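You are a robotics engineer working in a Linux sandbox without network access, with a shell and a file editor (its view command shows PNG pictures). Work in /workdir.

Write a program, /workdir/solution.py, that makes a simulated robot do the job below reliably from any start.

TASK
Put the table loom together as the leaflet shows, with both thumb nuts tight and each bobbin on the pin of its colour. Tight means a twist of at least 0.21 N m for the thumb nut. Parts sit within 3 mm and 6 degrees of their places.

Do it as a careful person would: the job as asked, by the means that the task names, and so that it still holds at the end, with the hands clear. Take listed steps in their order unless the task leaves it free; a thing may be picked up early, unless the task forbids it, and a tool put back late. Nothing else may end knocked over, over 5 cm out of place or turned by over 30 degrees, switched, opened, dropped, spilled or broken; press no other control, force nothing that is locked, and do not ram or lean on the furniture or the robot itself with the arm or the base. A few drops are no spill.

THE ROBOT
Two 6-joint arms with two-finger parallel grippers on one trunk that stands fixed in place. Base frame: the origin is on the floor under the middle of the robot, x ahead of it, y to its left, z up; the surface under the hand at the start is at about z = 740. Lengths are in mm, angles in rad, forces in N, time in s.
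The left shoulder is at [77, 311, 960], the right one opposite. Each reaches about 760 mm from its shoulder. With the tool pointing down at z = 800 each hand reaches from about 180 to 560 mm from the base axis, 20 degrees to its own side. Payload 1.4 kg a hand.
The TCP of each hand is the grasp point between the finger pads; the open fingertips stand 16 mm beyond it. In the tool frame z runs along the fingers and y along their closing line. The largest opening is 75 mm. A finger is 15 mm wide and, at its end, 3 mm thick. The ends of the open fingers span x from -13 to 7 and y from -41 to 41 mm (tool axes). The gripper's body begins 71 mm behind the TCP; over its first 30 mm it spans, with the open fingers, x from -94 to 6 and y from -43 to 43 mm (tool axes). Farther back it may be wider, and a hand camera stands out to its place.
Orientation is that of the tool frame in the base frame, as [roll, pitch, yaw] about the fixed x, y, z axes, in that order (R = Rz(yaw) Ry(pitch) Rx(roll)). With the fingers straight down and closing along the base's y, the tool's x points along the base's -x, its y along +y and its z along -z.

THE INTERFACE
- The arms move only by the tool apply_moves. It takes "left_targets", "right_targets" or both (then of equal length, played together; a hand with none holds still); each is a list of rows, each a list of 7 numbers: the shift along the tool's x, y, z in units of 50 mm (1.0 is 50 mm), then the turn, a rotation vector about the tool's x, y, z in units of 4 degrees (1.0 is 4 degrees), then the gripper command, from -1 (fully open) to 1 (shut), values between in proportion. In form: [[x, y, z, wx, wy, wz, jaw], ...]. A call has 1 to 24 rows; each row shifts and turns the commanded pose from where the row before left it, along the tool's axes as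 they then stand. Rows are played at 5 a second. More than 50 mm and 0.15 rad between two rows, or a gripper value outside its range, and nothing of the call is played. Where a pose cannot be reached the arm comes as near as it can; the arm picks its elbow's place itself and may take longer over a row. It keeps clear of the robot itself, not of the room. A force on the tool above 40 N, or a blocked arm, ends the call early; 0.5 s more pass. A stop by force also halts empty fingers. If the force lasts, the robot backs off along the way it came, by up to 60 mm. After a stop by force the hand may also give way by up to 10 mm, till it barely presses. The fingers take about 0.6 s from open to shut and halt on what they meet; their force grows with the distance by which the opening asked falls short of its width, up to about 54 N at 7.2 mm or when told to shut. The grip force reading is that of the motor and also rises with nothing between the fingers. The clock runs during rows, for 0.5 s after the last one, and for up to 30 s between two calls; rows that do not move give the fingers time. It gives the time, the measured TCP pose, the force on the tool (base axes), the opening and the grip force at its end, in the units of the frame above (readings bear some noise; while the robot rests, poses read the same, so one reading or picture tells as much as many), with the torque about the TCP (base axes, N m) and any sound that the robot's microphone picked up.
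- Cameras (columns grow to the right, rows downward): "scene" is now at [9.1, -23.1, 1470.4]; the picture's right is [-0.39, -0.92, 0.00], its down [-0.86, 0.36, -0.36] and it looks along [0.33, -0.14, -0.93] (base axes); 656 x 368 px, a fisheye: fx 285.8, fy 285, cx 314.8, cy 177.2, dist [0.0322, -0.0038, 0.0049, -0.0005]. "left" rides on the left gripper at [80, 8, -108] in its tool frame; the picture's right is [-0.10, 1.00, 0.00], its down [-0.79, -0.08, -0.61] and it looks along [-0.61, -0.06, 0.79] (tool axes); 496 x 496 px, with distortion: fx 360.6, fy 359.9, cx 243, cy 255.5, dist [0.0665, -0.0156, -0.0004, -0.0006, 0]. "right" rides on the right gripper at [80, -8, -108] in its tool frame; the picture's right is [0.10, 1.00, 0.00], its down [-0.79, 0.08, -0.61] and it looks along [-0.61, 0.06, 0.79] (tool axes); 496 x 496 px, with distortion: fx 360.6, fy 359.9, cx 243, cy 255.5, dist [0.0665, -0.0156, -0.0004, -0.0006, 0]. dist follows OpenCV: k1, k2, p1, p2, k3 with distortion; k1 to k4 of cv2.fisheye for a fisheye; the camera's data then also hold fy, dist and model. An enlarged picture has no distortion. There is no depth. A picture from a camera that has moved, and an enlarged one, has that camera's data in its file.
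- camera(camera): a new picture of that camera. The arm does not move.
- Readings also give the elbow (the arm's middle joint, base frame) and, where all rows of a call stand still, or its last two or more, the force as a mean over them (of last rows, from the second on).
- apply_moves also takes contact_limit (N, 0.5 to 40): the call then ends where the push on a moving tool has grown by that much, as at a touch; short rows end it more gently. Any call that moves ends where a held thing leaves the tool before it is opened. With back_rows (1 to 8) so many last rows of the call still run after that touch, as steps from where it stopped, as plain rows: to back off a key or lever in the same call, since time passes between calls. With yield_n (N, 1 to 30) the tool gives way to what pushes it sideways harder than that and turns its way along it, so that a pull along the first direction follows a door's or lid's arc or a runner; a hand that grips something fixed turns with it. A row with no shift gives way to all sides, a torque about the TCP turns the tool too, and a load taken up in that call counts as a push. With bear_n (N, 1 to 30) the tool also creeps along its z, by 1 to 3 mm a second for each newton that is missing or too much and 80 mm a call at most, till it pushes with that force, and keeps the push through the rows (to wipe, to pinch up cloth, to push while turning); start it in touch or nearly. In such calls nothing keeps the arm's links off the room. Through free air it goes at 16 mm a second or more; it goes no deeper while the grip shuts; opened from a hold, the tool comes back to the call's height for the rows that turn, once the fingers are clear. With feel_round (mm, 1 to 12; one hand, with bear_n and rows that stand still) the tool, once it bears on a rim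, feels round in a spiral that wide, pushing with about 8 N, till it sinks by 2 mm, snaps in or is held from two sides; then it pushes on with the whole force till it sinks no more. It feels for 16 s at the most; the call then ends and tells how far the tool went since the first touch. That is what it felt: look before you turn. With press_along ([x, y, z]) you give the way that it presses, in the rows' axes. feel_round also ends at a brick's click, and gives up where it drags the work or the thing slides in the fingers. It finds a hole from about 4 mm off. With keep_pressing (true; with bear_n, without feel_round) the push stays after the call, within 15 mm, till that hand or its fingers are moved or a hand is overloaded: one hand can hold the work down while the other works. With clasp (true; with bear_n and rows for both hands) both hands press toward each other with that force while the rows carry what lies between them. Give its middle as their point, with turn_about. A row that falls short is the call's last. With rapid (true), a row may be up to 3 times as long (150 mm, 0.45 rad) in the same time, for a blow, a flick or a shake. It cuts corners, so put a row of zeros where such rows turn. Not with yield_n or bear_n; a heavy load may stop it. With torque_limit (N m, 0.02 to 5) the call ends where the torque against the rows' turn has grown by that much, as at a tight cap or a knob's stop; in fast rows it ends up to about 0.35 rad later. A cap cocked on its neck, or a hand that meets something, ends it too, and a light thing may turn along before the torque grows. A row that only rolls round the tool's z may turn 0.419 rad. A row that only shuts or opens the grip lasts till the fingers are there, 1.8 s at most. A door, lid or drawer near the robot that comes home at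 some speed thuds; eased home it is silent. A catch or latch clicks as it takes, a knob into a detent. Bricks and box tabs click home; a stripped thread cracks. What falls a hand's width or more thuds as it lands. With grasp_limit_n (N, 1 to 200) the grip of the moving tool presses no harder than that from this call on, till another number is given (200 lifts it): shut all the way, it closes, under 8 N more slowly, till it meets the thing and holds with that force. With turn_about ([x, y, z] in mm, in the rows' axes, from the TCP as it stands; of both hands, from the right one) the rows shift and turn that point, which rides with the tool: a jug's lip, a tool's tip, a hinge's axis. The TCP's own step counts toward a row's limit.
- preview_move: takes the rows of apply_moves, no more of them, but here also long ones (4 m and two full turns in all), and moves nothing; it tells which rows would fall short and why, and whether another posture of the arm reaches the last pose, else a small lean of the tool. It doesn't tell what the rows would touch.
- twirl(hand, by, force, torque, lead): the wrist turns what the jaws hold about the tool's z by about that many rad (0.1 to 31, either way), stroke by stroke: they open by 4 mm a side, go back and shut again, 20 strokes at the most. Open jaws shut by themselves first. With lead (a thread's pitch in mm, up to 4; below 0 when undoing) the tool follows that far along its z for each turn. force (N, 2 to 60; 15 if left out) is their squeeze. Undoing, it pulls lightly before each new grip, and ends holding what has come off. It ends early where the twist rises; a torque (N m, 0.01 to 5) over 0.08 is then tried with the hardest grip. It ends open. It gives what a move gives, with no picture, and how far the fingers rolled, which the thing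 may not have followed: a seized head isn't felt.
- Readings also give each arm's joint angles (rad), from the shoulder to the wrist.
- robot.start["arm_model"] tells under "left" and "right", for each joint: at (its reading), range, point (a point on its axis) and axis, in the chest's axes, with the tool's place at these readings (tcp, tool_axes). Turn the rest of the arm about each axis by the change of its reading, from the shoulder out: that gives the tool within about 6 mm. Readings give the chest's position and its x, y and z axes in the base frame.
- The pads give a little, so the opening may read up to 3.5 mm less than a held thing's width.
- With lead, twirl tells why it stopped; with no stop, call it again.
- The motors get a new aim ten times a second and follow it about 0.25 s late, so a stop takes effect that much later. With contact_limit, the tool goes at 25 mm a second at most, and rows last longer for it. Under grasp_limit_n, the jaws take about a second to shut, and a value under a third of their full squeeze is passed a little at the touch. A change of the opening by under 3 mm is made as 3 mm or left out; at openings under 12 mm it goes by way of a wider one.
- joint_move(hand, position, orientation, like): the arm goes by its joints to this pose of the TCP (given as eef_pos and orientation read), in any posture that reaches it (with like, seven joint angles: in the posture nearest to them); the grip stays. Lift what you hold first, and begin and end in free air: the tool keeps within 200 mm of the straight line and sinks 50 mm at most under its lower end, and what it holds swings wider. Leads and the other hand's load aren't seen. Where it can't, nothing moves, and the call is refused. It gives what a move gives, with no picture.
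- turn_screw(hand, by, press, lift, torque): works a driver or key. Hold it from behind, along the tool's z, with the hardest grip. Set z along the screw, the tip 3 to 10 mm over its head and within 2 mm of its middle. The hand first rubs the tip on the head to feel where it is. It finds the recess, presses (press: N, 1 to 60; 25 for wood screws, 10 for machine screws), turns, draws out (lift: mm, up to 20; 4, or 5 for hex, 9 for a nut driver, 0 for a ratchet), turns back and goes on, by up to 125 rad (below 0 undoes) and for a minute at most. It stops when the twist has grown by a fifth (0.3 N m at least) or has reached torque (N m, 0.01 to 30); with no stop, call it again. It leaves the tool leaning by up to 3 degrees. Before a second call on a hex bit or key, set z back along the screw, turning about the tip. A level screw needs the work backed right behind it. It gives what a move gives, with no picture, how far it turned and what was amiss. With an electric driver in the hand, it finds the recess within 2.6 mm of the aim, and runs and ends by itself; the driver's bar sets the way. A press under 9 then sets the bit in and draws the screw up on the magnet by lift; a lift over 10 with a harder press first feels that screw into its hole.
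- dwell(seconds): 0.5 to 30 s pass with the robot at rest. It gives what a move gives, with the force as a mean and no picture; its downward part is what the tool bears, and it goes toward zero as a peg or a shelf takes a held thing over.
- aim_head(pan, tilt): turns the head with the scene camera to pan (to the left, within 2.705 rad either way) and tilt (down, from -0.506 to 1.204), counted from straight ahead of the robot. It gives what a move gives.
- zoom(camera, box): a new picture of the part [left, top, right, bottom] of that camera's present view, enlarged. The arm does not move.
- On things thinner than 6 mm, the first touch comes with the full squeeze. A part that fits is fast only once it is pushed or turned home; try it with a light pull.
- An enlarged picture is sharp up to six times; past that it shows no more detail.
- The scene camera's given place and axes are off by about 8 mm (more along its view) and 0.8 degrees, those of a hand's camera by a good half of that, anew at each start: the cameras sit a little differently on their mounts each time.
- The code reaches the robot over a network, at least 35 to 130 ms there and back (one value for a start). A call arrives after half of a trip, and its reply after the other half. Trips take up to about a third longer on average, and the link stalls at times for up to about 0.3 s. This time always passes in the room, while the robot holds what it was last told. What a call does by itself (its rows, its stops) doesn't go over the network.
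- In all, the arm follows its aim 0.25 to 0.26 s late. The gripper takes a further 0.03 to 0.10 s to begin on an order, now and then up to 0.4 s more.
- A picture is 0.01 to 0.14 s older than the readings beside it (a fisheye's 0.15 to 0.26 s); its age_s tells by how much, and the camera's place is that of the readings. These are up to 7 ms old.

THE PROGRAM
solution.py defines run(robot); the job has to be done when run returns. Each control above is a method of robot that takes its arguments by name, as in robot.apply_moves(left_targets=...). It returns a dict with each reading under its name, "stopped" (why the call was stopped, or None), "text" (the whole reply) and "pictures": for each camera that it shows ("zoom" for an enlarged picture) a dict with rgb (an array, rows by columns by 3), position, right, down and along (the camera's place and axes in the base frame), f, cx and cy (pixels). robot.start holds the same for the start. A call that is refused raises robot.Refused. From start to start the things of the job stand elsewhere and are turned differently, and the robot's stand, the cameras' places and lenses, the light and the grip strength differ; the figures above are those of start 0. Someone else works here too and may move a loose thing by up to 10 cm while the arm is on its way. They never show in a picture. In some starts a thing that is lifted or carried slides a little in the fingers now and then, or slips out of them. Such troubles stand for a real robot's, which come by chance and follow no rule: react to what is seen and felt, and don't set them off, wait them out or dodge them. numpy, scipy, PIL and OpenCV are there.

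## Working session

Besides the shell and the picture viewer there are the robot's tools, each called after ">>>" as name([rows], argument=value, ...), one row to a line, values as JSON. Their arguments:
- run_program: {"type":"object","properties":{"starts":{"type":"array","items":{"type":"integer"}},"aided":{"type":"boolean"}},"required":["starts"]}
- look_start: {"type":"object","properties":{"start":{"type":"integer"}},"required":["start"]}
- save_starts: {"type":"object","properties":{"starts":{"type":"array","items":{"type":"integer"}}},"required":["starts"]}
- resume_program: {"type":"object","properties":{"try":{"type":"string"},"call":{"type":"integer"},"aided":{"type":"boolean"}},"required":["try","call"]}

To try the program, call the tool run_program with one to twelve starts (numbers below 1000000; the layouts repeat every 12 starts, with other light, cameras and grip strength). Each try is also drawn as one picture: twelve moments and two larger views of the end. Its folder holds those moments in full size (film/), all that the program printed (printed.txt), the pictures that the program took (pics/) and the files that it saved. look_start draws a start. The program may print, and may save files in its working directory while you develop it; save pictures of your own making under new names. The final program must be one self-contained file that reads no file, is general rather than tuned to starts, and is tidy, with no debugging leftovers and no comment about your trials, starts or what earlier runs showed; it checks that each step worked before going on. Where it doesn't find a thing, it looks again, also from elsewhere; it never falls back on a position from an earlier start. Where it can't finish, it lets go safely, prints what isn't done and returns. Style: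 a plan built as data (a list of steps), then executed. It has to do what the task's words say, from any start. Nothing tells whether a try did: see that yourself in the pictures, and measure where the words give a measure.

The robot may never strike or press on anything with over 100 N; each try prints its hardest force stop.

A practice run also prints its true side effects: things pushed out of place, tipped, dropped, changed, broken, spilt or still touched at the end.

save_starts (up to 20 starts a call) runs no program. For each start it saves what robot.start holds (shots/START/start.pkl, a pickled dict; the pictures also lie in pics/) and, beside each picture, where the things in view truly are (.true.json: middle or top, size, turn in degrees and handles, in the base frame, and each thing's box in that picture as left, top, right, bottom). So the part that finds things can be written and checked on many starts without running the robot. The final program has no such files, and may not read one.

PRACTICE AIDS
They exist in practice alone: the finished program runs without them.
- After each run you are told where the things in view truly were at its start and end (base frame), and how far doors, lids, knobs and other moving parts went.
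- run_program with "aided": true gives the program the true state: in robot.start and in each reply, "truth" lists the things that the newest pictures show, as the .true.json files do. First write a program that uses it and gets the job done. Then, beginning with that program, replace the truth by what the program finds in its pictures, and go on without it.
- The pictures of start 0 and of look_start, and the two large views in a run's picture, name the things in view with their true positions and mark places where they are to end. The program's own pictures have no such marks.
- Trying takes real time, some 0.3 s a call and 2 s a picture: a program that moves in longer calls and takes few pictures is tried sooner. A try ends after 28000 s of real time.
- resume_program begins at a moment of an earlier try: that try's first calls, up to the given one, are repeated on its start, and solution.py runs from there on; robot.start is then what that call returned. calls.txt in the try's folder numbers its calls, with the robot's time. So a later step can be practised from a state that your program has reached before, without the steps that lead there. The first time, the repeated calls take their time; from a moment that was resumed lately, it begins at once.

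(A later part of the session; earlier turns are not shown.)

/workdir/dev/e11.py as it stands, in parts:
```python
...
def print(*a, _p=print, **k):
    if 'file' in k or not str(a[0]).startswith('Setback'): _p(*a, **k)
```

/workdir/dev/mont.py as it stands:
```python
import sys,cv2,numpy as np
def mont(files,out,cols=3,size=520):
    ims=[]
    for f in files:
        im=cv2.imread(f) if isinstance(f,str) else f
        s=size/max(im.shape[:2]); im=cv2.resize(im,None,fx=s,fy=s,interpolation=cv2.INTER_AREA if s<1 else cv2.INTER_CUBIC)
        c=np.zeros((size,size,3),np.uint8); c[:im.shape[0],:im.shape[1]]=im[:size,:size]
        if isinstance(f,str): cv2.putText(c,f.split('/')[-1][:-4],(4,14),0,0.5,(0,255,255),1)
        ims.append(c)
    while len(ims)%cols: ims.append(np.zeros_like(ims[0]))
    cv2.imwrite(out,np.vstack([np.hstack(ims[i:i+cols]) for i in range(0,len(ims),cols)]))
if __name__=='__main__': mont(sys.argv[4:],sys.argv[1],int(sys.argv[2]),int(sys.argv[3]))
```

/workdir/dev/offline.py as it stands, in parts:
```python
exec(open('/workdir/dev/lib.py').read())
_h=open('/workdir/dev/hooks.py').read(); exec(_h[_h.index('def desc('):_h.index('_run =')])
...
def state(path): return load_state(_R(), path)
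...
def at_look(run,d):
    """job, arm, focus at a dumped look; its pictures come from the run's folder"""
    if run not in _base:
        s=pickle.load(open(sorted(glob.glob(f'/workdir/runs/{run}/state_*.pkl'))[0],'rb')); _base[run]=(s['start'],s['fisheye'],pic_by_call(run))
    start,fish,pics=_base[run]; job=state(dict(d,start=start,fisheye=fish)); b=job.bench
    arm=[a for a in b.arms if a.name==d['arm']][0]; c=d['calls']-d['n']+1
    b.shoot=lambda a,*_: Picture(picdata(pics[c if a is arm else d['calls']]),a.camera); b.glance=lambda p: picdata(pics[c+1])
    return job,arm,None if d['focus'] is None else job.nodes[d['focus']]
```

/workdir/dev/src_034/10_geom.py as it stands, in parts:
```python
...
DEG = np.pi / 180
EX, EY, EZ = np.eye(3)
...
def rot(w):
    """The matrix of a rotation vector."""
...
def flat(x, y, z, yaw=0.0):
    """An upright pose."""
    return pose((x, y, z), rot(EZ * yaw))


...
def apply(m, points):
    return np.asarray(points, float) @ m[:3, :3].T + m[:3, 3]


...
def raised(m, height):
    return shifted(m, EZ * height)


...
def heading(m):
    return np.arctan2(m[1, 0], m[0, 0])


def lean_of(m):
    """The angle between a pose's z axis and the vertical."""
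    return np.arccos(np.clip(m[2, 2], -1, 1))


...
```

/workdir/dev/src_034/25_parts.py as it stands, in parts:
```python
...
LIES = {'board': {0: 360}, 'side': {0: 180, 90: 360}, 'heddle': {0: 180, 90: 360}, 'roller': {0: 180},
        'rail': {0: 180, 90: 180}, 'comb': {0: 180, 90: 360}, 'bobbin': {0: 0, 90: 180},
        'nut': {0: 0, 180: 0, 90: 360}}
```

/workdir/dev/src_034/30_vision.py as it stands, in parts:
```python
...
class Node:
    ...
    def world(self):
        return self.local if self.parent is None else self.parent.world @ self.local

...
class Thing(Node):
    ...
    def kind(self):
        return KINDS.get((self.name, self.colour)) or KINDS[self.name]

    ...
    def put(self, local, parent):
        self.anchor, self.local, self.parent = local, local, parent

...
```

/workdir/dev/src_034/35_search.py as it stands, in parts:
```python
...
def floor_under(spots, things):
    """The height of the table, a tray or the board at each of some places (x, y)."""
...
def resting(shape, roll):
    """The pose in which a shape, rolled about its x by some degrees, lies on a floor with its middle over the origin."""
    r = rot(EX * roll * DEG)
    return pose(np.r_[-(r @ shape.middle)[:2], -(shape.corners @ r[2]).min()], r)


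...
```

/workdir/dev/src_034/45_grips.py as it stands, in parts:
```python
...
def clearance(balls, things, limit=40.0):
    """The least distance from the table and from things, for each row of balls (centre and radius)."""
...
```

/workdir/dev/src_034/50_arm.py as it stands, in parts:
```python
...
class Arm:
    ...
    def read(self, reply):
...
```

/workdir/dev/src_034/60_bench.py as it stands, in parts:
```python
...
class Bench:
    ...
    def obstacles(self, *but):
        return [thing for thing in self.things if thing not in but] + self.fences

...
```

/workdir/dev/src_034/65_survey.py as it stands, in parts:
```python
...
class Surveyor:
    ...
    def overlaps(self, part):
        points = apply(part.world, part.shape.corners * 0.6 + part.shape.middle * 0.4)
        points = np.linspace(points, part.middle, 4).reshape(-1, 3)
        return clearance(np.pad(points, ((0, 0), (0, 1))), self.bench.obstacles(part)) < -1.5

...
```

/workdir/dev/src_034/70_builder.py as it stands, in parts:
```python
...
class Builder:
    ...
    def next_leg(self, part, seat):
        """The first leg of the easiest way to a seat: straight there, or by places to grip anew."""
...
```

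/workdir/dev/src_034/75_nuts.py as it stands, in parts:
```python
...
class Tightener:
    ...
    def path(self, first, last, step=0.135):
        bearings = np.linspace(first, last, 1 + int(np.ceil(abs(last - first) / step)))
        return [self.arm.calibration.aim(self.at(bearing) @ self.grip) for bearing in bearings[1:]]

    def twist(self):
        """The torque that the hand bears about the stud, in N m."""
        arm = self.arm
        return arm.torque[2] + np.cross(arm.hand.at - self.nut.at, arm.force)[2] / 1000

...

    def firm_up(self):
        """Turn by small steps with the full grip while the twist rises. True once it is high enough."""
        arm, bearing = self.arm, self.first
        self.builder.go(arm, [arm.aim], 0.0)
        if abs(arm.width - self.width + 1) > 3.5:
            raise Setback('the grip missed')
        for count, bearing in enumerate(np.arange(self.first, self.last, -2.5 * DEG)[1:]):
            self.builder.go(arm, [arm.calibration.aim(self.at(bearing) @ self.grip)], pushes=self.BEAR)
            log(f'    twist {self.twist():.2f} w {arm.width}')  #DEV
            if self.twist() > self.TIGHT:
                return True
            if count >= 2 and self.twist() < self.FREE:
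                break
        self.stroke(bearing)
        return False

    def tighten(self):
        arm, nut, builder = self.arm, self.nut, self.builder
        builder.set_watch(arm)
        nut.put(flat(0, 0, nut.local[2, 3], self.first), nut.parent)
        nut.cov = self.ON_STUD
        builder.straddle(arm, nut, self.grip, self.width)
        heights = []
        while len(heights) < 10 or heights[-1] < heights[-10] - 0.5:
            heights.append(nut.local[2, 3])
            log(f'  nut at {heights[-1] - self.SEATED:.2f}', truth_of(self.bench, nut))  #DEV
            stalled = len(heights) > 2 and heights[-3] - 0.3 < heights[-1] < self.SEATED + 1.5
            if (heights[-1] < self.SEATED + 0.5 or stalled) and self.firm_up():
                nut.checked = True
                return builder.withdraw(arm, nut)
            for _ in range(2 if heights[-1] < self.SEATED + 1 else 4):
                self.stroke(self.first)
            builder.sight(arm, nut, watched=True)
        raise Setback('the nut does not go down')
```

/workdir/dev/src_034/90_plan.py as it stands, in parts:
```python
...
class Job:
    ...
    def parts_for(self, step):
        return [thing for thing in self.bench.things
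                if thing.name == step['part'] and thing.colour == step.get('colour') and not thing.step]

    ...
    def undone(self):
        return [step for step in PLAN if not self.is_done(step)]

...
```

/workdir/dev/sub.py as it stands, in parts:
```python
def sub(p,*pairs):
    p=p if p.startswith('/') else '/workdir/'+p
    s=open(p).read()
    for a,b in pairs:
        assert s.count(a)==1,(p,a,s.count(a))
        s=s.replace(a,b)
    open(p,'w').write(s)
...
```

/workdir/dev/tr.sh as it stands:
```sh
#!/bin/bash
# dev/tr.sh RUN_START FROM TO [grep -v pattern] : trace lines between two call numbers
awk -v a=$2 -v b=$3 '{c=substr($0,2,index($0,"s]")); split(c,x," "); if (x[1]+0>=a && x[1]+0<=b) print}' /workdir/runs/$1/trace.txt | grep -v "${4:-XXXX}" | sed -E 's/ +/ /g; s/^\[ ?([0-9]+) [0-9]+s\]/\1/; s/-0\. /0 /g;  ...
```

```bash
cd /workdir && dev/tr.sh 034_start72 345 640 "lag \[\|drift" 190 | head -90
```

```text
348 p100 look right hand [-0.2 -0.2 0.5 0 0 0 ] rest [ 0.9 2643.8] nut [ 0.1 0 -0.1 0 0.1 0 ] [ 0.9 92 ] grades 0.83 0.79
348 over seat, off [-1.5 0 0.4 -0.2 0.4 0.3] truth-est [0 0.1 0.3] tilt 0
352 p101 look right hand [-0.2 -0.2 -0.9 -0.1 0 0 ] rest [ 0.9 2663 ] nut [-0.2 0 0.3 0 0.1 0 ] [ 0.9 90 ] grades 0.76 0.83
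352 over seat, off [-0.2 0 -3.2 -0.2 0.3 -0.1] truth-est [-0.2 0.1 -0.2] tilt 0
353 pressed, off [-0.6 -0.8 -1.4 -0.1 0.3 0 ] F [ 1.4 -0.9 1.9]
356 p102 look right hand [ 0.3 -0.2 1.1 0 0 0 ] rest [ 0.9 2707.9] nut [0 0 0 0 -0.1 0 ] [ 0.9 86 ] grades 0.82 0.80
356 seen, off [-0.1 -0.2 -0.2 0 0.2 -0.1] truth-est [-0.2 -0.4 -0.1] tilt 0
361 p103 look right hand [ 0.1 0 -0.2 0 -0.1 0 ] rest [ 0.9 2713.1] nut [-0.2 0 -0.1 -0.3 0.1 0 ] [ 1 156.] grades 0.77 0.94
361 released, off [-0.2 0 -0.1 -0.3 0.1 0 ] truth-est [-0.1 0 -0.3] tilt 0
370 p104 survey boa 0.89 sid 0.97 sid 1.00 hed 0.67 rol 0.91 rol 0.96 rai 0.86 rai 0.99 com 0.77 bob 0.90 bob 0.88 bob 0.86 nut 0.98 nut 0.96 head [ 0 -0.1 -0.1 0 0 0 ]
371 p105 look left hand [ 0.1 0 0.1 0 0 0 ] rest [ 0.8 586.3] grades 0.79
372 p106 look right hand [-0.8 0.8 -0.6 0.1 0.1 0 ] rest [ 0.8 628.5] grades 0.76
372 saved state 372
372 STEP tighten the right nut
372 calibrate left: 30 postures, doubt 1.3
372 calibrate right: 36 postures, doubt 1.4
372 stroke 8.0 right 11 [ 606 -157 865.] lean 68 az 80 tiltY 0 spare 39 room 0.40 -> [ 599 -152 865.] lean 68 az 30 tiltY 0 spare 174 room 0.91 [-6 0 15.]
375 p107 look right hand [ 0.8 0.1 -0.5 -0.1 0 0 ] rest [ 0.9 308.3] nut [-0.2 0 0.1 0 0 0 ] [ 1 51.] grades 0.74 0.97
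377 p108 look right hand [ 0.2 -0.3 0.7 0 0 0 ] rest [ 0.9 289.2] nut [ 0.1 0 0.1 0 0 0 ] [ 0.9 68 ] grades 0.76 0.88
377 at grip, off [ 0.1 -0.9 1.4 0.1 -0.2 -0.2]
377 nut at 6.06 truth-est [-0.9 -0.2 -0.3] tilt 0
384 p109 look right hand [-0.7 0.3 0.4 0 0 0 ] rest [ 0.9 2424.2] nut [-0.1 0.1 -0.7 0 0 0 ] [ 0.9 136 ] grades 0.79 0.91
384 nut at 5.33 truth-est [ 0.5 -0.1 0.3] tilt 0
391 p110 look right hand [-0.3 0 0.1 0 0 0 ] rest [ 0.9 2430.9] nut [ 0 0 -0.5 0 0 0 ] [ 0.9 136 ] grades 0.75 0.92
391 nut at 4.81 truth-est [ 0.1 -0.1 -0.2] tilt 0
398 p111 look right hand [ 0.4 -0.4 -0.3 0 -0.1 0 ] rest [ 0.9 2419.5] nut [-0.1 -0.1 -0.5 0 0 0 ] [ 0.9 130 ] grades 0.76 0.90
398 nut at 4.30 truth-est [ 0.2 -0.1 0.3] tilt 0
405 p112 look right hand [-0.7 0.4 -0.4 0 0.1 0 ] rest [ 0.9 2431.2] nut [ 0 0.1 -0.5 0 0 0 ] [ 0.9 133 ] grades 0.78 0.89
405 nut at 3.80 truth-est [ 0.5 0 -0.1] tilt 0
412 p113 look right hand [ 0.1 -0.2 1.3 0 0 0 ] rest [ 0.9 2436.8] nut [ 0.1 0 -0.5 0 0 0 ] [ 0.9 133 ] grades 0.80 0.86
412 nut at 3.29 truth-est [ 0.1 -0.1 0.4] tilt 0
419 p114 look right hand [-0.2 0.3 -0.1 0 0 0 ] rest [ 0.9 2421.1] nut [-0.1 0 -0.4 0 0 0 ] [ 0.9 130 ] grades 0.63 0.89
419 nut at 2.84 truth-est [ 0.2 -0.1 -0.2] tilt 0
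426 p115 look right hand [-0.2 0.2 0.1 0 0 0 ] rest [ 0.9 2428.1] nut [ 0 0 -0.5 0 0 0 ] [ 0.9 132 ] grades 0.74 0.92
426 nut at 2.32 truth-est [ 0.1 -0.1 0.4] tilt 0
433 p116 look right hand [ 0.1 0 -0.5 0 0 0 ] rest [ 0.9 2427.2] nut [-0.1 0 -0.5 0 0 0 ] [ 0.9 126 ] grades 0.63 0.91
433 nut at 1.86 truth-est [ 0.2 0.1 -0.2] tilt 0
440 p117 look right hand [-0.1 0.1 0.4 0 0 0 ] rest [ 0.9 2434.8] nut [ 0 -0.1 -0.5 0 0 0 ] [ 0.9 126 ] grades 0.75 0.89
440 nut at 1.35 truth-est [0.1 0.1 0.3] tilt 0
447 p118 look right hand [-0.2 0 0.2 0 0 0 ] rest [ 0.9 2441.2] nut [ 0 0 -0.5 0 0 0 ] [ 0.9 123 ] grades 0.79 0.86
447 nut at 0.86 truth-est [ 0.2 0.1 -0.2] tilt 0
452 p119 look right hand [ 0.6 -0.5 0 0 -0.1 0 ] rest [ 0.9 2442.9] nut [0 -0.1 -0.2 0 0 0 ] [ 1 120.] grades 0.79 0.91
452 nut at 0.65 truth-est [ 0.1 0 0.1] tilt 0
457 p120 look right hand [-0.1 0.1 0 0 0 0 ] rest [ 0.9 2460.2] nut [ 0 0 -0.3 0 0 0 ] [ 0.9 120 ] grades 0.80 0.93
457 nut at 0.35 truth-est [ 0.1 -0.1 0.3] tilt 0
459 twist 0.09 w 25.9
460 twist 0.10 w 25.9
461 twist 0.07 w 25.9
467 p121 look right hand [ 0.1 -0.1 0.9 0 0 0 ] rest [ 0.9 2437.6] nut [0 0 -0.4 0 0 0 ] [ 0.9 114 ] grades 0.72 0.89
467 nut at -0.06 truth-est [ 0.1 -0.2 0.7] tilt 0
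469 twist 0.09 w 25.9
470 twist 0.09 w 25.9
471 twist 0.08 w 25.9
477 p122 look right hand [-0.8 0.5 -0.8 0 0.1 0 ] rest [ 0.9 2465.6] nut [ 0.1 0 -0.1 0 0 0 ] [ 0.9 112 ] grades 0.78 0.89
477 nut at -0.18 truth-est [ 0.3 -0.1 -0.1] tilt 0
479 twist 0.18 w 26.6
480 twist 0.10 w 26.3
481 twist 0.12 w 25.9
487 p123 look right hand [-0.3 0.4 0.7 0 0 0 ] rest [ 0.9 2463.2] nut [0 0 -0.1 0 0 0 ] [ 0.9 109 ] grades 0.75 0.87
487 nut at -0.24 truth-est [-0.4 0.2 -0.1] tilt 0
489 twist 0.13 w 26.6
490 twist 0.05 w 26.3
491 twist 0.08 w 25.9
497 p124 look right hand [-0.2 0.4 0.4 0 0 0 ] rest [ 0.9 2466.8] nut [ 0 0 0 0 0 -0.] [ 0.9 115 ] grades 0.79 0.90
497 nut at -0.22 truth-est [ 0.6 0.1 -0.1] tilt 0
499 twist 0.14 w 26.6
500 twist 0.01 w 26.6
501 twist 0.06 w 25.9
507 p125 look right hand [-0.3 0.3 -0.5 0 0 0 ] rest [ 0.9 2447.1] nut [ 0 0 0 0 0 -0.] [ 0.9 112 ] grades 0.81 0.91
507 nut at -0.22 truth-est [ 0.6 0.1 -0.1] tilt 0
509 twist 0.08 w 27.0
510 twist 0.11 w 26.6
511 twist -0.05 w 25.9
517 p126 look right hand [-0.3 0.2 0.2 0 0.1 0 ] rest [ 0.9 2455.8] nut [0 0 0 0 0 -0.] [ 0.9 111 ] grades 0.80 0.93
517 nut at -0.23 truth-est [ 0.7 0.1 -0.1] tilt 0
519 twist 0.19 w 27.0
520 twist 0.08 w 26.6
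521 twist 0.04 w 26.3
527 p127 look right hand [-0.4 0.2 0.2 0 0.1 0 ] rest [ 0.9 2460 ] nut [ 0 0 0 0 0 -0.] [ 0.9 113 ] grades 0.84 0.92
527 nut at -0.22 truth-est [ 0.7 0.1 -0.1] tilt 0
529 twist 0.03 w 27.0
530 twist 0.10 w 26.6
531 twist -0.00 w 26.3
537 p128 look right hand [-0.4 0.2 -0.2 0 0.1 0 ] rest [ 0.9 2464.7] nut [0 0 0 0 0 -0.] [ 0.9 111 ] grades 0.78 0.93
537 nut at -0.20 truth-est [ 0.1 -0.1 -0.2] tilt 0
539 twist 0.14 w 27.0
540 twist 0.09 w 26.6
541 twist 0.01 w 26.3
547 p129 look right hand [ 0.3 -0.1 0.1 0 -0.1 0 ] rest [ 0.9 2462.9] nut [-0.1 0 0 0 0 0 ] [ 0.9 107 ] grades 0.75 0.92
547 nut at -0.20 truth-est [-0.2 0 -0.1] tilt 0
```

```bash
cd /workdir && dev/tr.sh 034_start77 570 712 "zzz" 170 | grep -v "  p[0-9][0-9][0-9] " | cut -c1-150 | head -110
```

```text
570 p140 look left hand [ 0.4 0.7 0.3 0 0 0.1] rest [ 0.9 1835.3] nut [-0.2 0 -0.4 0 0 0 ] [ 0.9 84 ] grades 0.84 0.85
570 nut at 5.46 truth-est [ 0.1 0.5 -0.1] tilt 0
571 lag [ 2.7 1.7 2.7 -0.3 -0.4 0.8] bias [ 0.6 -1.8 1.1 -0.2 -0.3 0.2] trail [ 1 -1 1 -1 1 0.1]
571 stroke lagged
575 lag [-0.5 1.9 -4 0.2 0.3 0 ] bias [ 0.6 -1.8 1.1 -0.2 -0.3 0.2] trail [-0.9 1 -1 -1 1 -1 ]
576 p141 look left hand [-0.3 -0.4 0 0 0 0 ] rest [ 0.8 155 ] nut [ 0.2 0.1 -0.2 0 0 0 ] [ 0.9 75 ] grades 0.73 0.88
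577 lag [ -0.8 2.9 -10.4 0.9 1.4 0.1] bias [ 0.1 0.1 -2.9 0 0.1 0.1] trail [-0.9 1 -1 -1 1 -1 ]
578 p142 look left hand [-0.2 0.1 0.2 0 0 0 ] rest [ 0.9 169.4] nut [ 0.1 -0.1 -0.1 0 0 0 ] [ 1 58.] grades 0.75 0.93
578 at grip, off [ 0.7 -2.3 10.7 -0.9 -1.4 0.1]
579 lag [ 0.7 -2.4 8.2 -0.5 -1.1 -0.2] bias [-0.4 1.8 -9.1 0.6 0.9 0.2] trail [-0.9 1 -1 -1 1 -1 ]
580 p143 look left hand [-0.3 -0.1 0.3 0 0 0 ] rest [ 0.9 189.6] nut [-0.1 0.1 0.2 0 0 0 ] [ 1 52.] grades 0.82 0.95
580 at grip, off [-1.2 2.2 -8 0.5 1.1 -0.3]
581 lag [ 0.2 -0.1 2.1 -0.1 -0.6 0 ] bias [ 0 0.4 -4.2 0.2 0.2 0.1] trail [-0.9 1 -1 -1 1 -1 ]
582 p144 look left hand [0 0.1 -0.3 0 0 0 ] rest [ 0.9 186.5] nut [-0.2 -0.1 0.1 0 0 0 ] [ 0.9 53 ] grades 0.82 0.92
582 at grip, off [ 0.3 0.3 -2.6 0.1 0.6 0.5]
583 lag [-0.7 -3 1.4 -0.3 0.1 0 ] bias [ 0.2 0.4 -3 0.2 -0.1 0 ] trail [ 1 -1 1 -1 1 0.1]
584 lag [ 1.5 0.7 2.4 -0.3 -0.1 0 ] bias [-0.2 -1.1 -2.3 0.1 -0.1 0 ] trail [ 1 -1 1 -1 1 0.1]
585 lag [ 0.5 -1 2.1 -0.1 -0.1 0 ] bias [ 0.6 -0.8 -1.1 -0.1 -0.1 0 ] trail [ 1 -1 1 -1 1 0.1]
588 p145 look left hand [-0.1 -0.5 0.4 0 0 -0.1] rest [ 0.9 1865.2] nut [0 0.1 -0.5 0 0 0 ] [ 0.9 82 ] grades 0.79 0.86
588 nut at 4.96 truth-est [ 0.2 0.3 -0.5] tilt 0
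589 lag [ 1.7 2.4 -1.1 0 -0.1 0.5] bias [ 0.8 -1.3 0 -0.1 -0.2 0 ] trail [ 1 -1 1 -1 1 0.2]
590 lag [ 1.5 -1.4 1 -0.3 -0.2 0.2] bias [ 1.7 -0.1 -0.6 -0.1 -0.2 0.3] trail [ 1 -1 1 -1 1 0.2]
591 lag [-0.8 0.2 -1.1 0.1 0 -0.1] bias [ 2.5 -0.9 -0.1 -0.3 -0.3 0.4] trail [ 1 -1 1 -1 1 0.2]
592 lag [-0.6 0.1 -1.5 0.1 0.2 -0.1] bias [ 2.1 -0.7 -0.6 -0.2 -0.3 0.3] trail [ 1 -1 1 -1 1 0.2]
595 p146 look left hand [ 0.1 -0.2 -0.5 0 0 0 ] rest [ 0.9 1871.7] nut [-0.3 -0.2 -0.4 0 0 0 ] [ 0.9 74 ] grades 0.67 0.86
595 nut at 4.61 truth-est [ 0.3 -0.3 -0.2] tilt 0
596 lag [-0.3 0.3 -2.5 0.2 0.4 -0.1] bias [ 1.8 -0.7 -1.4 -0.2 -0.2 0.3] trail [ 1 -1 1 -1 1 0.3]
597 lag [ 0.2 0.6 0.7 -0.1 -0.2 0 ] bias [ 1.6 -0.5 -2.6 -0.1 0 0.2] trail [ 1 -1 1 -1 1 0.3]
598 lag [ 0.2 -0.5 -1.5 0.2 0.2 0 ] bias [ 1.7 -0.2 -2.3 -0.1 -0.1 0.2] trail [ 1 -1 1 -1 1 0.3]
599 lag [ 1.7 -0.7 1.5 -0.1 -0.2 0.3] bias [ 1.9 -0.5 -3 0 0 0.3] trail [ 1 -1 1 -1 1 0.3]
602 p147 look left hand [-0.1 0.2 0.5 0 0 0 ] rest [ 0.9 1883.4] nut [ 0 0.1 -0.6 0 0 0 ] [ 0.9 81 ] grades 0.80 0.85
602 nut at 4.02 truth-est [ 0.2 -0.3 -0.6] tilt 0
603 lag [-1 0.6 0.3 -0.2 0 0.2] bias [ 2.7 -0.9 -2.3 -0.1 -0.1 0.4] trail [ 1 -1 1 -1 1 0.2]
604 lag [ 1.4 -0.5 -0.6 0.2 0.1 0 ] bias [ 2.2 -0.5 -2.1 -0.2 -0.1 0.5] trail [ 1 -1 1 -1 1 0.2]
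605 lag [ 2.9 -1.7 -1 0.2 -0.1 0.7] bias [ 2.9 -0.8 -2.4 -0.1 -0.1 0.5] trail [ 1 -1 1 -1 1 0.2]
606 lag [-1.2 1.5 -0.7 -0.2 -0.2 -0.4] bias [ 4.3 -1.6 -2.9 0 -0.1 0.8] trail [ 1 -1 1 -1 1 0.2]
609 p148 look left hand [-0.3 -0.5 -0.6 0 0 0 ] rest [ 0.9 1856.7] nut [ 0 -0.1 -0.6 0 0 0 ] [ 0.9 71 ] grades 0.70 0.85
609 nut at 3.46 truth-est [ 0.7 -0.3 -0.1] tilt 0
610 lag [-0.4 0.3 0.2 0 0 -0.2] bias [ 3.7 -0.9 -3.3 -0.1 -0.3 0.6] trail [ 1 -1 1 -1 1 0.2]
611 lag [-0.5 -0.9 0.2 0 -0.1 -0.1] bias [ 3.5 -0.7 -3.1 -0.1 -0.3 0.5] trail [ 1 -1 1 -1 1 0.2]
612 lag [ 0.1 0 -2 0.1 0.1 0.1] bias [ 3.3 -1.1 -3.1 -0.1 -0.3 0.5] trail [ 1 -1 1 -1 1 0.2]
613 lag [ 0.7 1.4 -0.8 0.2 0.1 0 ] bias [ 3.3 -1.1 -4.1 -0.1 -0.2 0.5] trail [ 1 -1 1 -1 1 0.2]
616 p149 look left hand [-0.2 0.2 0.5 0 0 0 ] rest [ 0.9 1875.9] nut [-0.1 0 -0.5 0 0 0 ] [ 0.9 71 ] grades 0.66 0.84
616 nut at 2.95 truth-est [ 0.9 0.2 -0.5] tilt 0
617 lag [ 1.2 0.8 2 -0.1 0.1 0 ] bias [ 3.7 -0.5 -4.5 0 -0.2 0.5] trail [ 1 -1 1 -1 1 0.3]
618 lag [ 0.5 -2 0.7 0 0 0.1] bias [ 4.2 -0.1 -3.5 0 -0.1 0.5] trail [ 1 -1 1 -1 1 0.3]
619 lag [ 3.1 1.3 1.4 -0.3 -0.5 0.8] bias [ 4.5 -1.1 -3.1 0 -0.1 0.6] trail [ 1 -1 1 -1 1 0.3]
620 lag [-1.4 -0.4 -2.5 0.2 0.3 0 ] bias [ 6 -0.5 -2.5 -0.2 -0.3 1 ] trail [ 1 -1 1 -1 1 0.3]
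623 p150 look left hand [-0.4 -0.7 -0.4 0 0 0 ] rest [ 0.9 1869.5] nut [ 0.1 0.1 -0.6 0 0 0 ] [ 0.9 72 ] grades 0.64 0.86
623 nut at 2.35 truth-est [1.5 0.9 0.1] tilt 0
624 lag [ 0.5 0.8 0.7 0 0.1 -0.2] bias [ 5.3 -0.7 -3.7 -0.1 -0.2 0.9] trail [ 1 -1 1 -1 1 0.3]
625 lag [ 0.1 -0.9 -1.9 0.1 0.2 -0.2] bias [ 5.6 -0.3 -3.4 -0.1 -0.1 0.9] trail [ 1 -1 1 -1 1 0.3]
626 lag [ 3.6 3.8 3.6 -0.4 -0.6 1 ] bias [ 5.6 -0.7 -4.3 0 0 0.7] trail [ 1 -1 1 -1 1 0.3]
626 stroke lagged
630 lag [-1.4 2.1 -2 0.1 0 0 ] bias [ 5.6 -0.7 -4.3 0 0 0.7] trail [-0.9 1 -1 -1 1 -1 ]
631 p151 look left hand [-0.5 -0.1 0.7 0 0 0 ] rest [ 0.9 153.5] nut [ 0.2 -0.1 -0.4 0 0 0 ] [ 1 56.] grades 0.63 0.94
632 lag [ 2.3 -0.2 1.3 0.1 -0.5 -0.1] bias [ 4.2 1.4 -6.3 0 0 0.8] trail [-0.9 1 -1 -1 1 -1 ]
633 p152 look left hand [-0.8 -0.1 0.4 0 0 0 ] rest [ 0.8 205 ] nut [ 0.3 0.2 -0.2 0 0 0 ] [ 1 45.] grades 0.48 0.94
633 p153 look left hand [-3.2 0.3 -0.1 0.4 -0.1 0.3] rest [ 0.9 200.4] nut [-0.1 0.1 0.2 0 0 0 ] [ 0.9 46 ] grades 0.77 0.88
633 at grip, off [-5 0.4 -1.8 0.3 0.5 0.2]
634 lag [-0.6 -0.7 0.7 -0.1 0.2 -0.1] bias [ 5.5 1.3 -5.5 0.1 -0.3 0.7] trail [-0.9 1 -1 -1 1 -1 ]
635 p154 look left hand [ 0.2 -0.1 -0.2 0.1 0 0.1] rest [ 0.8 193.4] nut [-0.1 -0.2 0 0 0 0 ] [ 0.9 47 ] grades 0.69 0.90
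635 at grip, off [ 1.7 0.7 -0.9 0.2 -0.2 0.1]
636 lag [ 0.1 -1.8 0.8 -0.2 -0.1 0.3] bias [ 5.2 0.9 -5.1 0 -0.2 0.7] trail [ 1 -1 1 -1 1 -0.5]
639 p155 look left hand [ 0.3 -0.2 0.3 0.1 0 -0.1] rest [ 0.9 1921.2] nut [-0.3 0.1 -0.1 0 0 0 ] [ 0.9 74 ] grades 0.73 0.83
639 nut at 2.08 truth-est [ 1.6 0.9 -0.6] tilt 0
640 lag [ 1.6 0.3 0.7 -0.1 -0.2 0.1] bias [ 5.2 0 -4.7 -0.1 -0.2 0.8] trail [ 1 -1 1 -1 1 -0.6]
641 lag [ 1 -0.9 0.7 0 0.1 -0.3] bias [ 6 0.2 -4.3 -0.2 -0.3 0.9] trail [ 1 -1 1 -1 1 -0.6]
642 lag [ 0.6 -0.1 0.9 0 -0.1 -0.1] bias [ 6.5 -0.3 -4 -0.2 -0.3 0.8] trail [ 1 -1 1 -1 1 -0.5]
643 lag [-0.5 -1.2 -0.8 0.1 0.1 0.1] bias [ 6.8 -0.3 -3.5 -0.2 -0.4 0.7] trail [ 1 -1 1 -1 1 -0.5]
646 p156 look left hand [0 -0.5 -0.6 0 0 -0.1] rest [ 0.9 1877.8] nut [-0.1 -0.1 -0.5 0 0 0 ] [ 0.9 70 ] grades 0.75 0.81
646 nut at 1.58 truth-est [ 2.2 1.1 -0.2] tilt 0
647 lag [-0.8 -0.1 0.1 -0.1 0 0.1] bias [ 6.6 -0.9 -3.9 -0.1 -0.3 0.8] trail [ 1 -1 1 -1 1 -0.5]
648 lag [0 0.8 -0.5 0.1 0.2 0.2] bias [ 6.2 -1 -3.9 -0.2 -0.3 0.8] trail [ 1 -1 1 -1 1 -0.5]
649 lag [ 1.4 -0.9 0.4 -0.1 -0.1 -0.3] bias [ 6.2 -0.6 -4.2 -0.1 -0.2 1 ] trail [ 1 -1 1 -1 1 -0.5]
650 lag [ 3.5 2.5 2 -0.1 -0.2 0.7] bias [ 6.9 -1 -4 -0.2 -0.3 0.8] trail [ 1 -1 1 -1 1 -0.5]
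650 stroke lagged
654 lag [-0.4 1.1 -2.9 0.3 0.1 0 ] bias [ 6.9 -1 -4 -0.2 -0.3 0.8] trail [-0.9 1 -1 -1 1 -1 ]
655 p157 look left hand [-0.6 -0.2 0.6 0 0 0 ] rest [ 0.9 154.6] nut [ 0.3 -0.1 -0.5 0 0 0 ] [ 0.9 55 ] grades 0.76 0.83
656 lag [ 1.5 0.3 -1.3 0.1 0.1 -0.1] bias [ 6.4 0 -6.9 0.2 -0.1 0.9] trail [-0.9 1 -1 -1 1 -1 ]
657 p158 look left hand [-0.3 0.3 0.3 0 0 0 ] rest [ 0.8 197.4] nut [ 0.2 0.1 -0.2 0 0 0 ] [ 0.9 43 ] grades 0.59 0.92
657 at grip, off [-1.6 0.6 1.8 -0.2 -0.1 0.4]
660 p159 look left hand [ 0.1 -0.3 -0.1 0 0 0 ] rest [ 0.9 1901.7] nut [-0.2 0.1 -0.1 0 0 0 ] [ 0.8 75 ] grades 0.71 0.77
660 nut at 0.83 truth-est [ 1.9 1.3 -0.5] tilt 0
661 lag [ 2.4 -2.1 4 -0.5 -0.2 0.9] bias [ 7.3 0.2 -7.6 0.3 -0.1 0.8] trail [ 1 -1 1 -1 1 -0.2]
661 stroke lagged
665 lag [-0.4 -0.9 1.3 -0.4 0 -0.2] bias [ 7.3 0.2 -7.6 0.3 -0.1 0.8] trail [ 1 1 -1 -1 1 1.]
666 p160 look left hand [-0.1 0.1 0.5 0 0 0 ] rest [ 0.9 157.8] nut [ 0.1 -0.1 -0.3 0 0 0 ] [ 1 52.] grades 0.68 0.91
667 lag [ 0.1 -0.6 0.6 0.3 0 0 ] bias [ 7 -0.7 -6.3 -0.2 -0.1 0.6] trail [ 1 1 -1 -1 1 1.]
668 p161 look left hand [-0.4 0.2 0.4 0 0 0 ] rest [ 0.8 196 ] nut [ 0.3 0.1 -0.2 0 0 0 ] [ 1 42.] grades 0.58 0.97
668 at grip, off [-0.8 1 -0.2 -0.3 -0.1 0.2]
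669 lag [ 0.8 0.2 1.2 -0.2 0 0.1] bias [ 7 -1 -5.9 0 0 0.6] trail [ 1 -1 1 -1 1 -0.1]
672 p162 look left hand [-0.1 -0.3 -0.1 0 0 0 ] rest [ 0.9 1893.5] nut [0 0.2 -0.1 0 0 0 ] [ 0.9 73 ] grades 0.63 0.84
672 nut at 0.30 truth-est [ 0.6 -0.1 0.1] tilt 0
674 twist 0.06 w 26.4
675 twist 0.03 w 26.4
676 twist -0.03 w 26.4
677 lag [ 2.6 -1.7 0.3 0.2 -0.1 1 ] bias [ 7.4 -0.9 -5.3 -0.1 0 0.7] trail [ 1 -1 1 -1 1 0.1]
678 lag [ 0.2 1.4 1.7 -0.2 -0.2 -0.2] bias [ 8.7 -1.8 -5.2 0 -0.1 1.2] trail [ 1 -1 1 -1 1 0.1]
679 lag [-0.5 0.7 0.5 0 -0.2 -0.2] bias [ 8.8 -1.1 -4.4 -0.1 -0.2 1.1] trail [ 1 -1 1 -1 1 0.2]
682 p163 look left hand [-0.6 -0.9 -0.3 0 0 0 ] rest [ 0.9 1894.8] nut [ 0.1 0.1 -0.5 0 0 0 ] [ 0.9 66 ] grades 0.60 0.89
682 nut at -0.16 truth-est [1.1 0.1 0.6] tilt 0
684 twist 0.03 w 26.0
685 twist 0.01 w 26.0
686 twist -0.00 w 26.0
687 lag [-1.4 -0.1 -0.8 0 0 -0.1] bias [ 8.5 -0.7 -4.1 -0.1 -0.3 0.9] trail [ 1 -1 1 -1 1 0.3]
688 lag [ 1.3 1.5 0.6 0 0.1 0.3] bias [ 7.8 -0.8 -4.5 -0.1 -0.3 0.9] trail [ 1 -1 1 -1 1 0.3]
689 lag [ 0.9 -0.5 -1.2 0.1 0.2 0.1] bias [ 8.4 -0.1 -4.2 -0.1 -0.2 1 ] trail [ 1 -1 1 -1 1 0.3]
692 p164 look left hand [-0.4 0.5 1.2 0 0 0 ] rest [ 0.9 1889.9] nut [-0.1 0 -0.3 0 0 0 ] [ 0.9 63 ] grades 0.62 0.85
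692 nut at -0.51 truth-est [ 0.4 0.2 0 ] tilt 0
```

```bash
cd /workdir && grep -h "stroke [0-9]" runs/034_start*/trace.txt | cut -c13-200; grep -c "stroke lagged" runs/034_start*/trace.txt | tr '\n' ' ' | sed 's/runs.034_start//g;s/.trace.txt//g'; python3 dev/mont.py /tmp/m.png 3 500 runs/034_start77/ov/p148.jpg runs/034_start77/ov/p1481.jpg runs/034_start77/ov/p1482.jpg runs/034_start77/ov/p159.jpg runs/034_start77/ov/p1591.jpg runs/034_start77/ov/p1592.jpg
```

```text
  stroke 8.0 right 11 [ 606. -157.  865.] lean 68 az 80 tiltY 0 spare 39 room 0.40 -> [ 599. -152.  865.] lean 68 az 30 tiltY 0 spare 174 room 0.91 [-6.  0. 15.]
  stroke 7.8 right 11 [ 607. -157.  860.] lean 60 az 80 tiltY 0 spare 29 room 0.53 -> [ 599. -151.  860.] lean 60 az 30 tiltY 0 spare 153 room 1.16 [-6.  0. 15.]
  stroke 8.4 left 11 [600.  11. 863.] lean 82 az -40 tiltY 0 spare 142 room 0.57 -> [609.  15. 863.] lean 82 az -90 tiltY -0 spare 29 room 0.22 [-6.  0. 15.]
  stroke 6.7 right 9 [ 608. -158.  865.] lean 67 az 80 tiltY -0 spare 37 room 0.38 -> [ 601. -154.  865.] lean 67 az 40 tiltY -0 spare 160 room 0.93 [-6.  0. 15.]
  stroke 9.1 left 12 [601.  10. 864.] lean 83 az -35 tiltY -0 spare 153 room 0.55 -> [610.  15. 864.] lean 83 az -90 tiltY 0 spare 37 room 0.23 [-6.  0. 15.]
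  stroke 7.4 right 10 [ 607. -157.  865.] lean 67 az 80 tiltY -0 spare 39 room 0.38 -> [ 599. -153.  865.] lean 67 az 35 tiltY -0 spare 169 room 0.92 [-6.  0. 15.]
  stroke 8.6 left 11 [600.  11. 863.] lean 82 az -40 tiltY 0 spare 151 room 0.57 -> [609.  15. 863.] lean 82 az -90 tiltY -0 spare 36 room 0.22 [-6.  0. 15.]
  stroke 8.8 right 12 [609. -57. 865.] lean 67 az 85 tiltY -0 spare 23 room 0.43 -> [600. -52. 865.] lean 67 az 30 tiltY -0 spare 142 room 1.00 [-6.  0. 15.]
  stroke 7.6 left 10 [601. 112. 864.] lean 75 az -40 tiltY -0 spare 170 room 0.70 -> [609. 116. 864.] lean 75 az -85 tiltY -0 spare 34 room 0.26 [-6.  0. 15.]
  stroke 8.8 right 12 [ 606. -208.  865.] lean 67 az 80 tiltY -0 spare 23 room 0.37 -> [ 598. -201.  865.] lean 68 az 25 tiltY -0 spare 186 room 0.79 [-6.  0. 15.]
  stroke 8.4 left 11 [601. -39. 864.] lean 82 az -40 tiltY 0 spare 125 room 0.64 -> [609. -35. 864.] lean 82 az -90 tiltY -0 spare 25 room 0.30 [-6.  0. 15.]
  stroke 7.8 right 11 [ 606. -207.  866.] lean 60 az 75 tiltY -0 spare 35 room 0.53 -> [ 599. -201.  866.] lean 60 az 25 tiltY -0 spare 161 room 1.18 [-6.  0. 15.]
  stroke 8.6 left 12 [601. -39. 863.] lean 90 az -35 tiltY -0 spare 134 room 0.38 -> [610. -34. 863.] lean 90 az -90 tiltY -0 spare 33 room 0.27 [-6.  0. 15.]
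  stroke 8.1 right 11 [607. -57. 864.] lean 67 az 80 tiltY -0 spare 41 room 0.49 -> [599. -52. 864.] lean 67 az 30 tiltY -0 spare 139 room 1.00 [-6.  0. 15.]
  stroke 6.9 left 9 [602. 112. 864.] lean 75 az -45 tiltY -0 spare 162 room 0.80 -> [609. 115. 864.] lean 75 az -85 tiltY -0 spare 33 room 0.27 [-6.  0. 15.]
  stroke 8.1 right 11 [ 607. -156.  865.] lean 67 az 80 tiltY -0 spare 34 room 0.36 -> [ 599. -150.  865.] lean 67 az 30 tiltY -0 spare 171 room 0.95 [-6.  0. 15.]
  stroke 7.7 left 10 [601.  13. 864.] lean 82 az -40 tiltY 0 spare 147 room 0.57 -> [608.  17. 864.] lean 82 az -85 tiltY -0 spare 52 room 0.29 [-6.  0. 15.]
  stroke 7.7 right 11 [ 604. -155.  867.] lean 45 az 75 tiltY -0 spare 21 room 0.61 -> [ 597. -149.  867.] lean 45 az 25 tiltY -0 spare 101 room 1.37 [-6.  0. 15.]
  stroke 7.6 left 10 [599.  13. 863.] lean 82 az -40 tiltY 0 spare 150 room 0.56 -> [607.  17. 863.] lean 82 az -85 tiltY -0 spare 55 room 0.28 [-6.  0. 15.]
  stroke 8.8 right 12 [608. -55. 865.] lean 68 az 85 tiltY 0 spare 26 room 0.45 -> [599. -49. 865.] lean 67 az 30 tiltY 0 spare 144 room 0.97 [-6.  0. 15.]
  stroke 6.9 left 9 [601. 114. 864.] lean 75 az -45 tiltY 0 spare 161 room 0.80 -> [608. 118. 864.] lean 75 az -85 tiltY 0 spare 34 room 0.27 [-6.  0. 15.]
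  stroke 8.8 right 12 [ 608. -106.  865.] lean 67 az 85 tiltY -0 spare 23 room 0.40 -> [ 599. -100.  865.] lean 67 az 30 tiltY -0 spare 162 room 0.88 [-6.  0. 15.]
  stroke 7.7 left 10 [600.  63. 864.] lean 83 az -40 tiltY -0 spare 169 room 0.50 -> [608.  67. 864.] lean 83 az -85 tiltY -0 spare 61 room 0.23 [-6.  0. 15.]
  stroke 8.1 right 11 [ 607. -157.  865.] lean 68 az 80 tiltY -0 spare 34 room 0.40 -> [ 599. -151.  865.] lean 68 az 30 tiltY 0 spare 168 room 0.95 [-6.  0. 15.]
  stroke 8.5 left 11 [600.  12. 864.] lean 82 az -40 tiltY 0 spare 151 room 0.47 -> [609.  16. 864.] lean 82 az -90 tiltY 0 spare 38 room 0.22 [-6.  0. 15.]
72:0 73:1 74:1 75:0 76:7 77:4 78:1 79:0 80:0 81:0 82:0 83:0 
```

View /tmp/m.png

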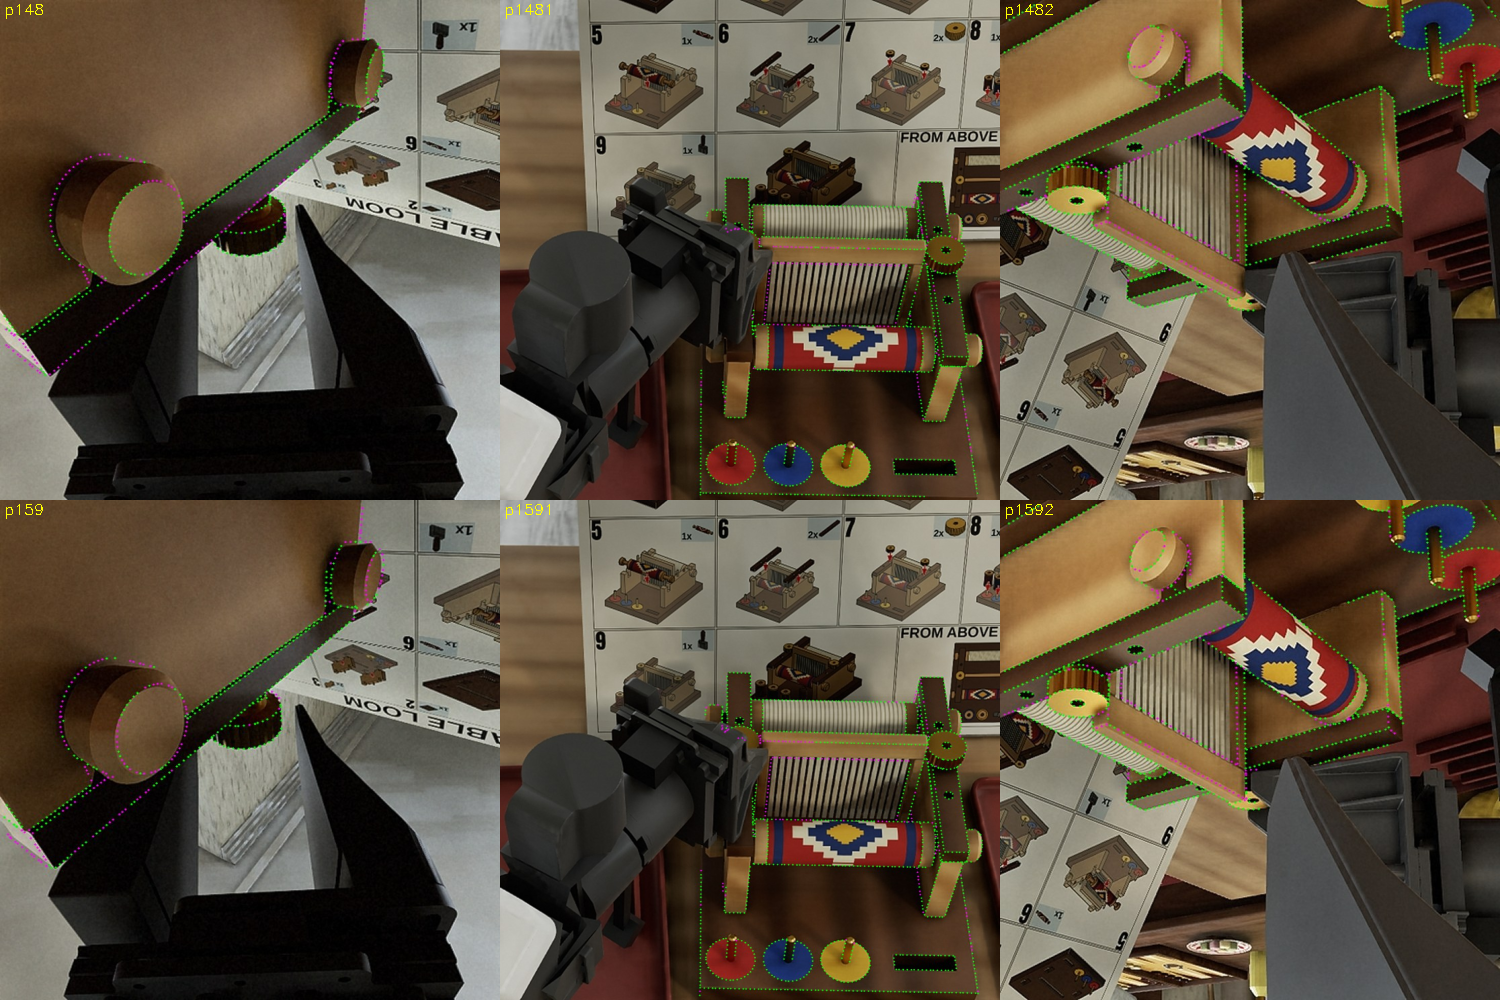

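```bash
cd /workdir && python3 - <<'EOF'
import sys; sys.path.insert(0,'/workdir/dev')
from sub import *
sub('src/75_nuts.py',
('''    def firm_up(self):
        """Turn by small steps with the full grip while the twist rises. True once it is high enough."""
''','''    def firm_up(self, stalled):
        """Turn by small steps with the full grip while the twist rises or the nut stalls. True once it is tight."""
'''),
("if count >= 2 and self.twist() < self.FREE:","if count >= 2 and self.twist() < self.FREE and not stalled:"),
("and self.firm_up():","and self.firm_up(stalled):"))
EOF
cat > /tmp/ly.py <<'EOF'
exec(open('/workdir/dev/offline.py').read())
import sys,time
def log(*a): pass
run=sys.argv[1]; rng=np.random.default_rng(0)
states=sorted(glob.glob(f'/workdir/runs/{run}/state_*.pkl'),key=lambda p:int(p.split('_')[-1][:-4]))
seen=set()
for f in states:
    job=state(f); b=job.bench; B=job.builder
    steps=job.undone()
    if not steps or 'fit' not in steps[0] or steps[0]['fit'] in seen: continue
    step=steps[0]; seen.add(step['fit'])
    if step['part'] not in sys.argv[2:]: continue
    seat=job.seat(step); part=min(job.parts_for(step),key=lambda p:np.linalg.norm(p.at-seat.world[:3,3])); w=part.world
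    for roll in [r for r in LIES[part.name] if r]:
      for yaw in ((0,180) if part.name in('side','heddle','rail','comb') else (0,90,200,290)):
        h=heading(w)+yaw*DEG; r=resting(part.shape,roll)
        shift=rot(EZ*h)@(0,-(part.shape.high[2]/2+5) if roll==90 else 0,0)
        xy=w[:2,3]+shift[:2]; part.put(flat(*xy,floor_under(xy[None],b.things)[0],h)@r,None)
        lift=0
        while clearance(np.pad(apply(part.world,part.kind.points),((0,0),(0,1))),[t for t in b.obstacles(part) if t.name in('tray','rail')])<-0.5 and lift<20: part.put(raised(part.local,2),None); lift+=2
        ov=job.surveyor.overlaps(part); t=time.time()
        try: leg=B.next_leg(part,seat); res=f'{leg.price:.1f} {leg.arm.name} to {"seat" if leg.seat.base else "table lean %d"%(lean_of(leg.seat.world)/DEG)}'
        except Setback as e: res='NONE'
        print(step['fit'],roll,yaw,'lift',lift,'overlap' if ov else '',res,f'{time.time()-t:.0f}s',flush=True)
EOF
timeout 560 python3 /tmp/ly.py 034_start73 side heddle rail nut bobbin comb
```

```text
right side 90 0 lift 14  NONE 2s
right side 90 180 lift 0 overlap NONE 2s
left side 90 0 lift 12  NONE 3s
left side 90 180 lift 0 overlap NONE 3s
heddle 90 0 lift 0 overlap NONE 2s
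heddle 90 180 lift 14  NONE 2s
right rail 90 0 lift 0  NONE 4s
right rail 90 180 lift 0  NONE 4s
left rail 90 0 lift 0  NONE 4s
left rail 90 180 lift 0  NONE 4s
right nut 180 0 lift 0  NONE 19s
right nut 180 90 lift 0  NONE 21s
right nut 180 200 lift 0  NONE 20s
right nut 180 290 lift 0  NONE 20s
right nut 90 0 lift 0  4.3 right to seat 1s
right nut 90 90 lift 0  6.6 right to seat 4s
right nut 90 200 lift 0  3.1 right to seat 2s
right nut 90 290 lift 4  6.4 right to seat 5s
left nut 180 0 lift 0  NONE 20s
left nut 180 90 lift 0  NONE 20s
left nut 180 200 lift 0  NONE 20s
left nut 180 290 lift 0  NONE 20s
left nut 90 0 lift 0  NONE 20s
left nut 90 90 lift 0  8.8 right to table lean 90 18s
left nut 90 200 lift 0  5.5 right to seat 5s
left nut 90 290 lift 4  10.2 right to table lean 90 21s
yellow bobbin 90 0 lift 0 overlap NONE 4s
yellow bobbin 90 90 lift 0  7.4 right to table lean 90 4s
yellow bobbin 90 200 lift 0  6.3 right to table lean 90 4s
yellow bobbin 90 290 lift 0  3.3 right to seat 1s
blue bobbin 90 0 lift 0  3.6 right to seat 1s
blue bobbin 90 90 lift 0  NONE 3s
blue bobbin 90 200 lift 10  3.1 right to seat 1s
blue bobbin 90 290 lift 0  3.3 right to seat 1s
red bobbin 90 0 lift 0  6.4 right to table lean 90 3s
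red bobbin 90 90 lift 0  NONE 3s
red bobbin 90 200 lift 0  1.7 right to seat 1s
red bobbin 90 290 lift 0  7.9 right to table lean 90 3s
comb 90 0 lift 10  2.1 right to seat 0s
comb 90 180 lift 0  NONE 11s
```

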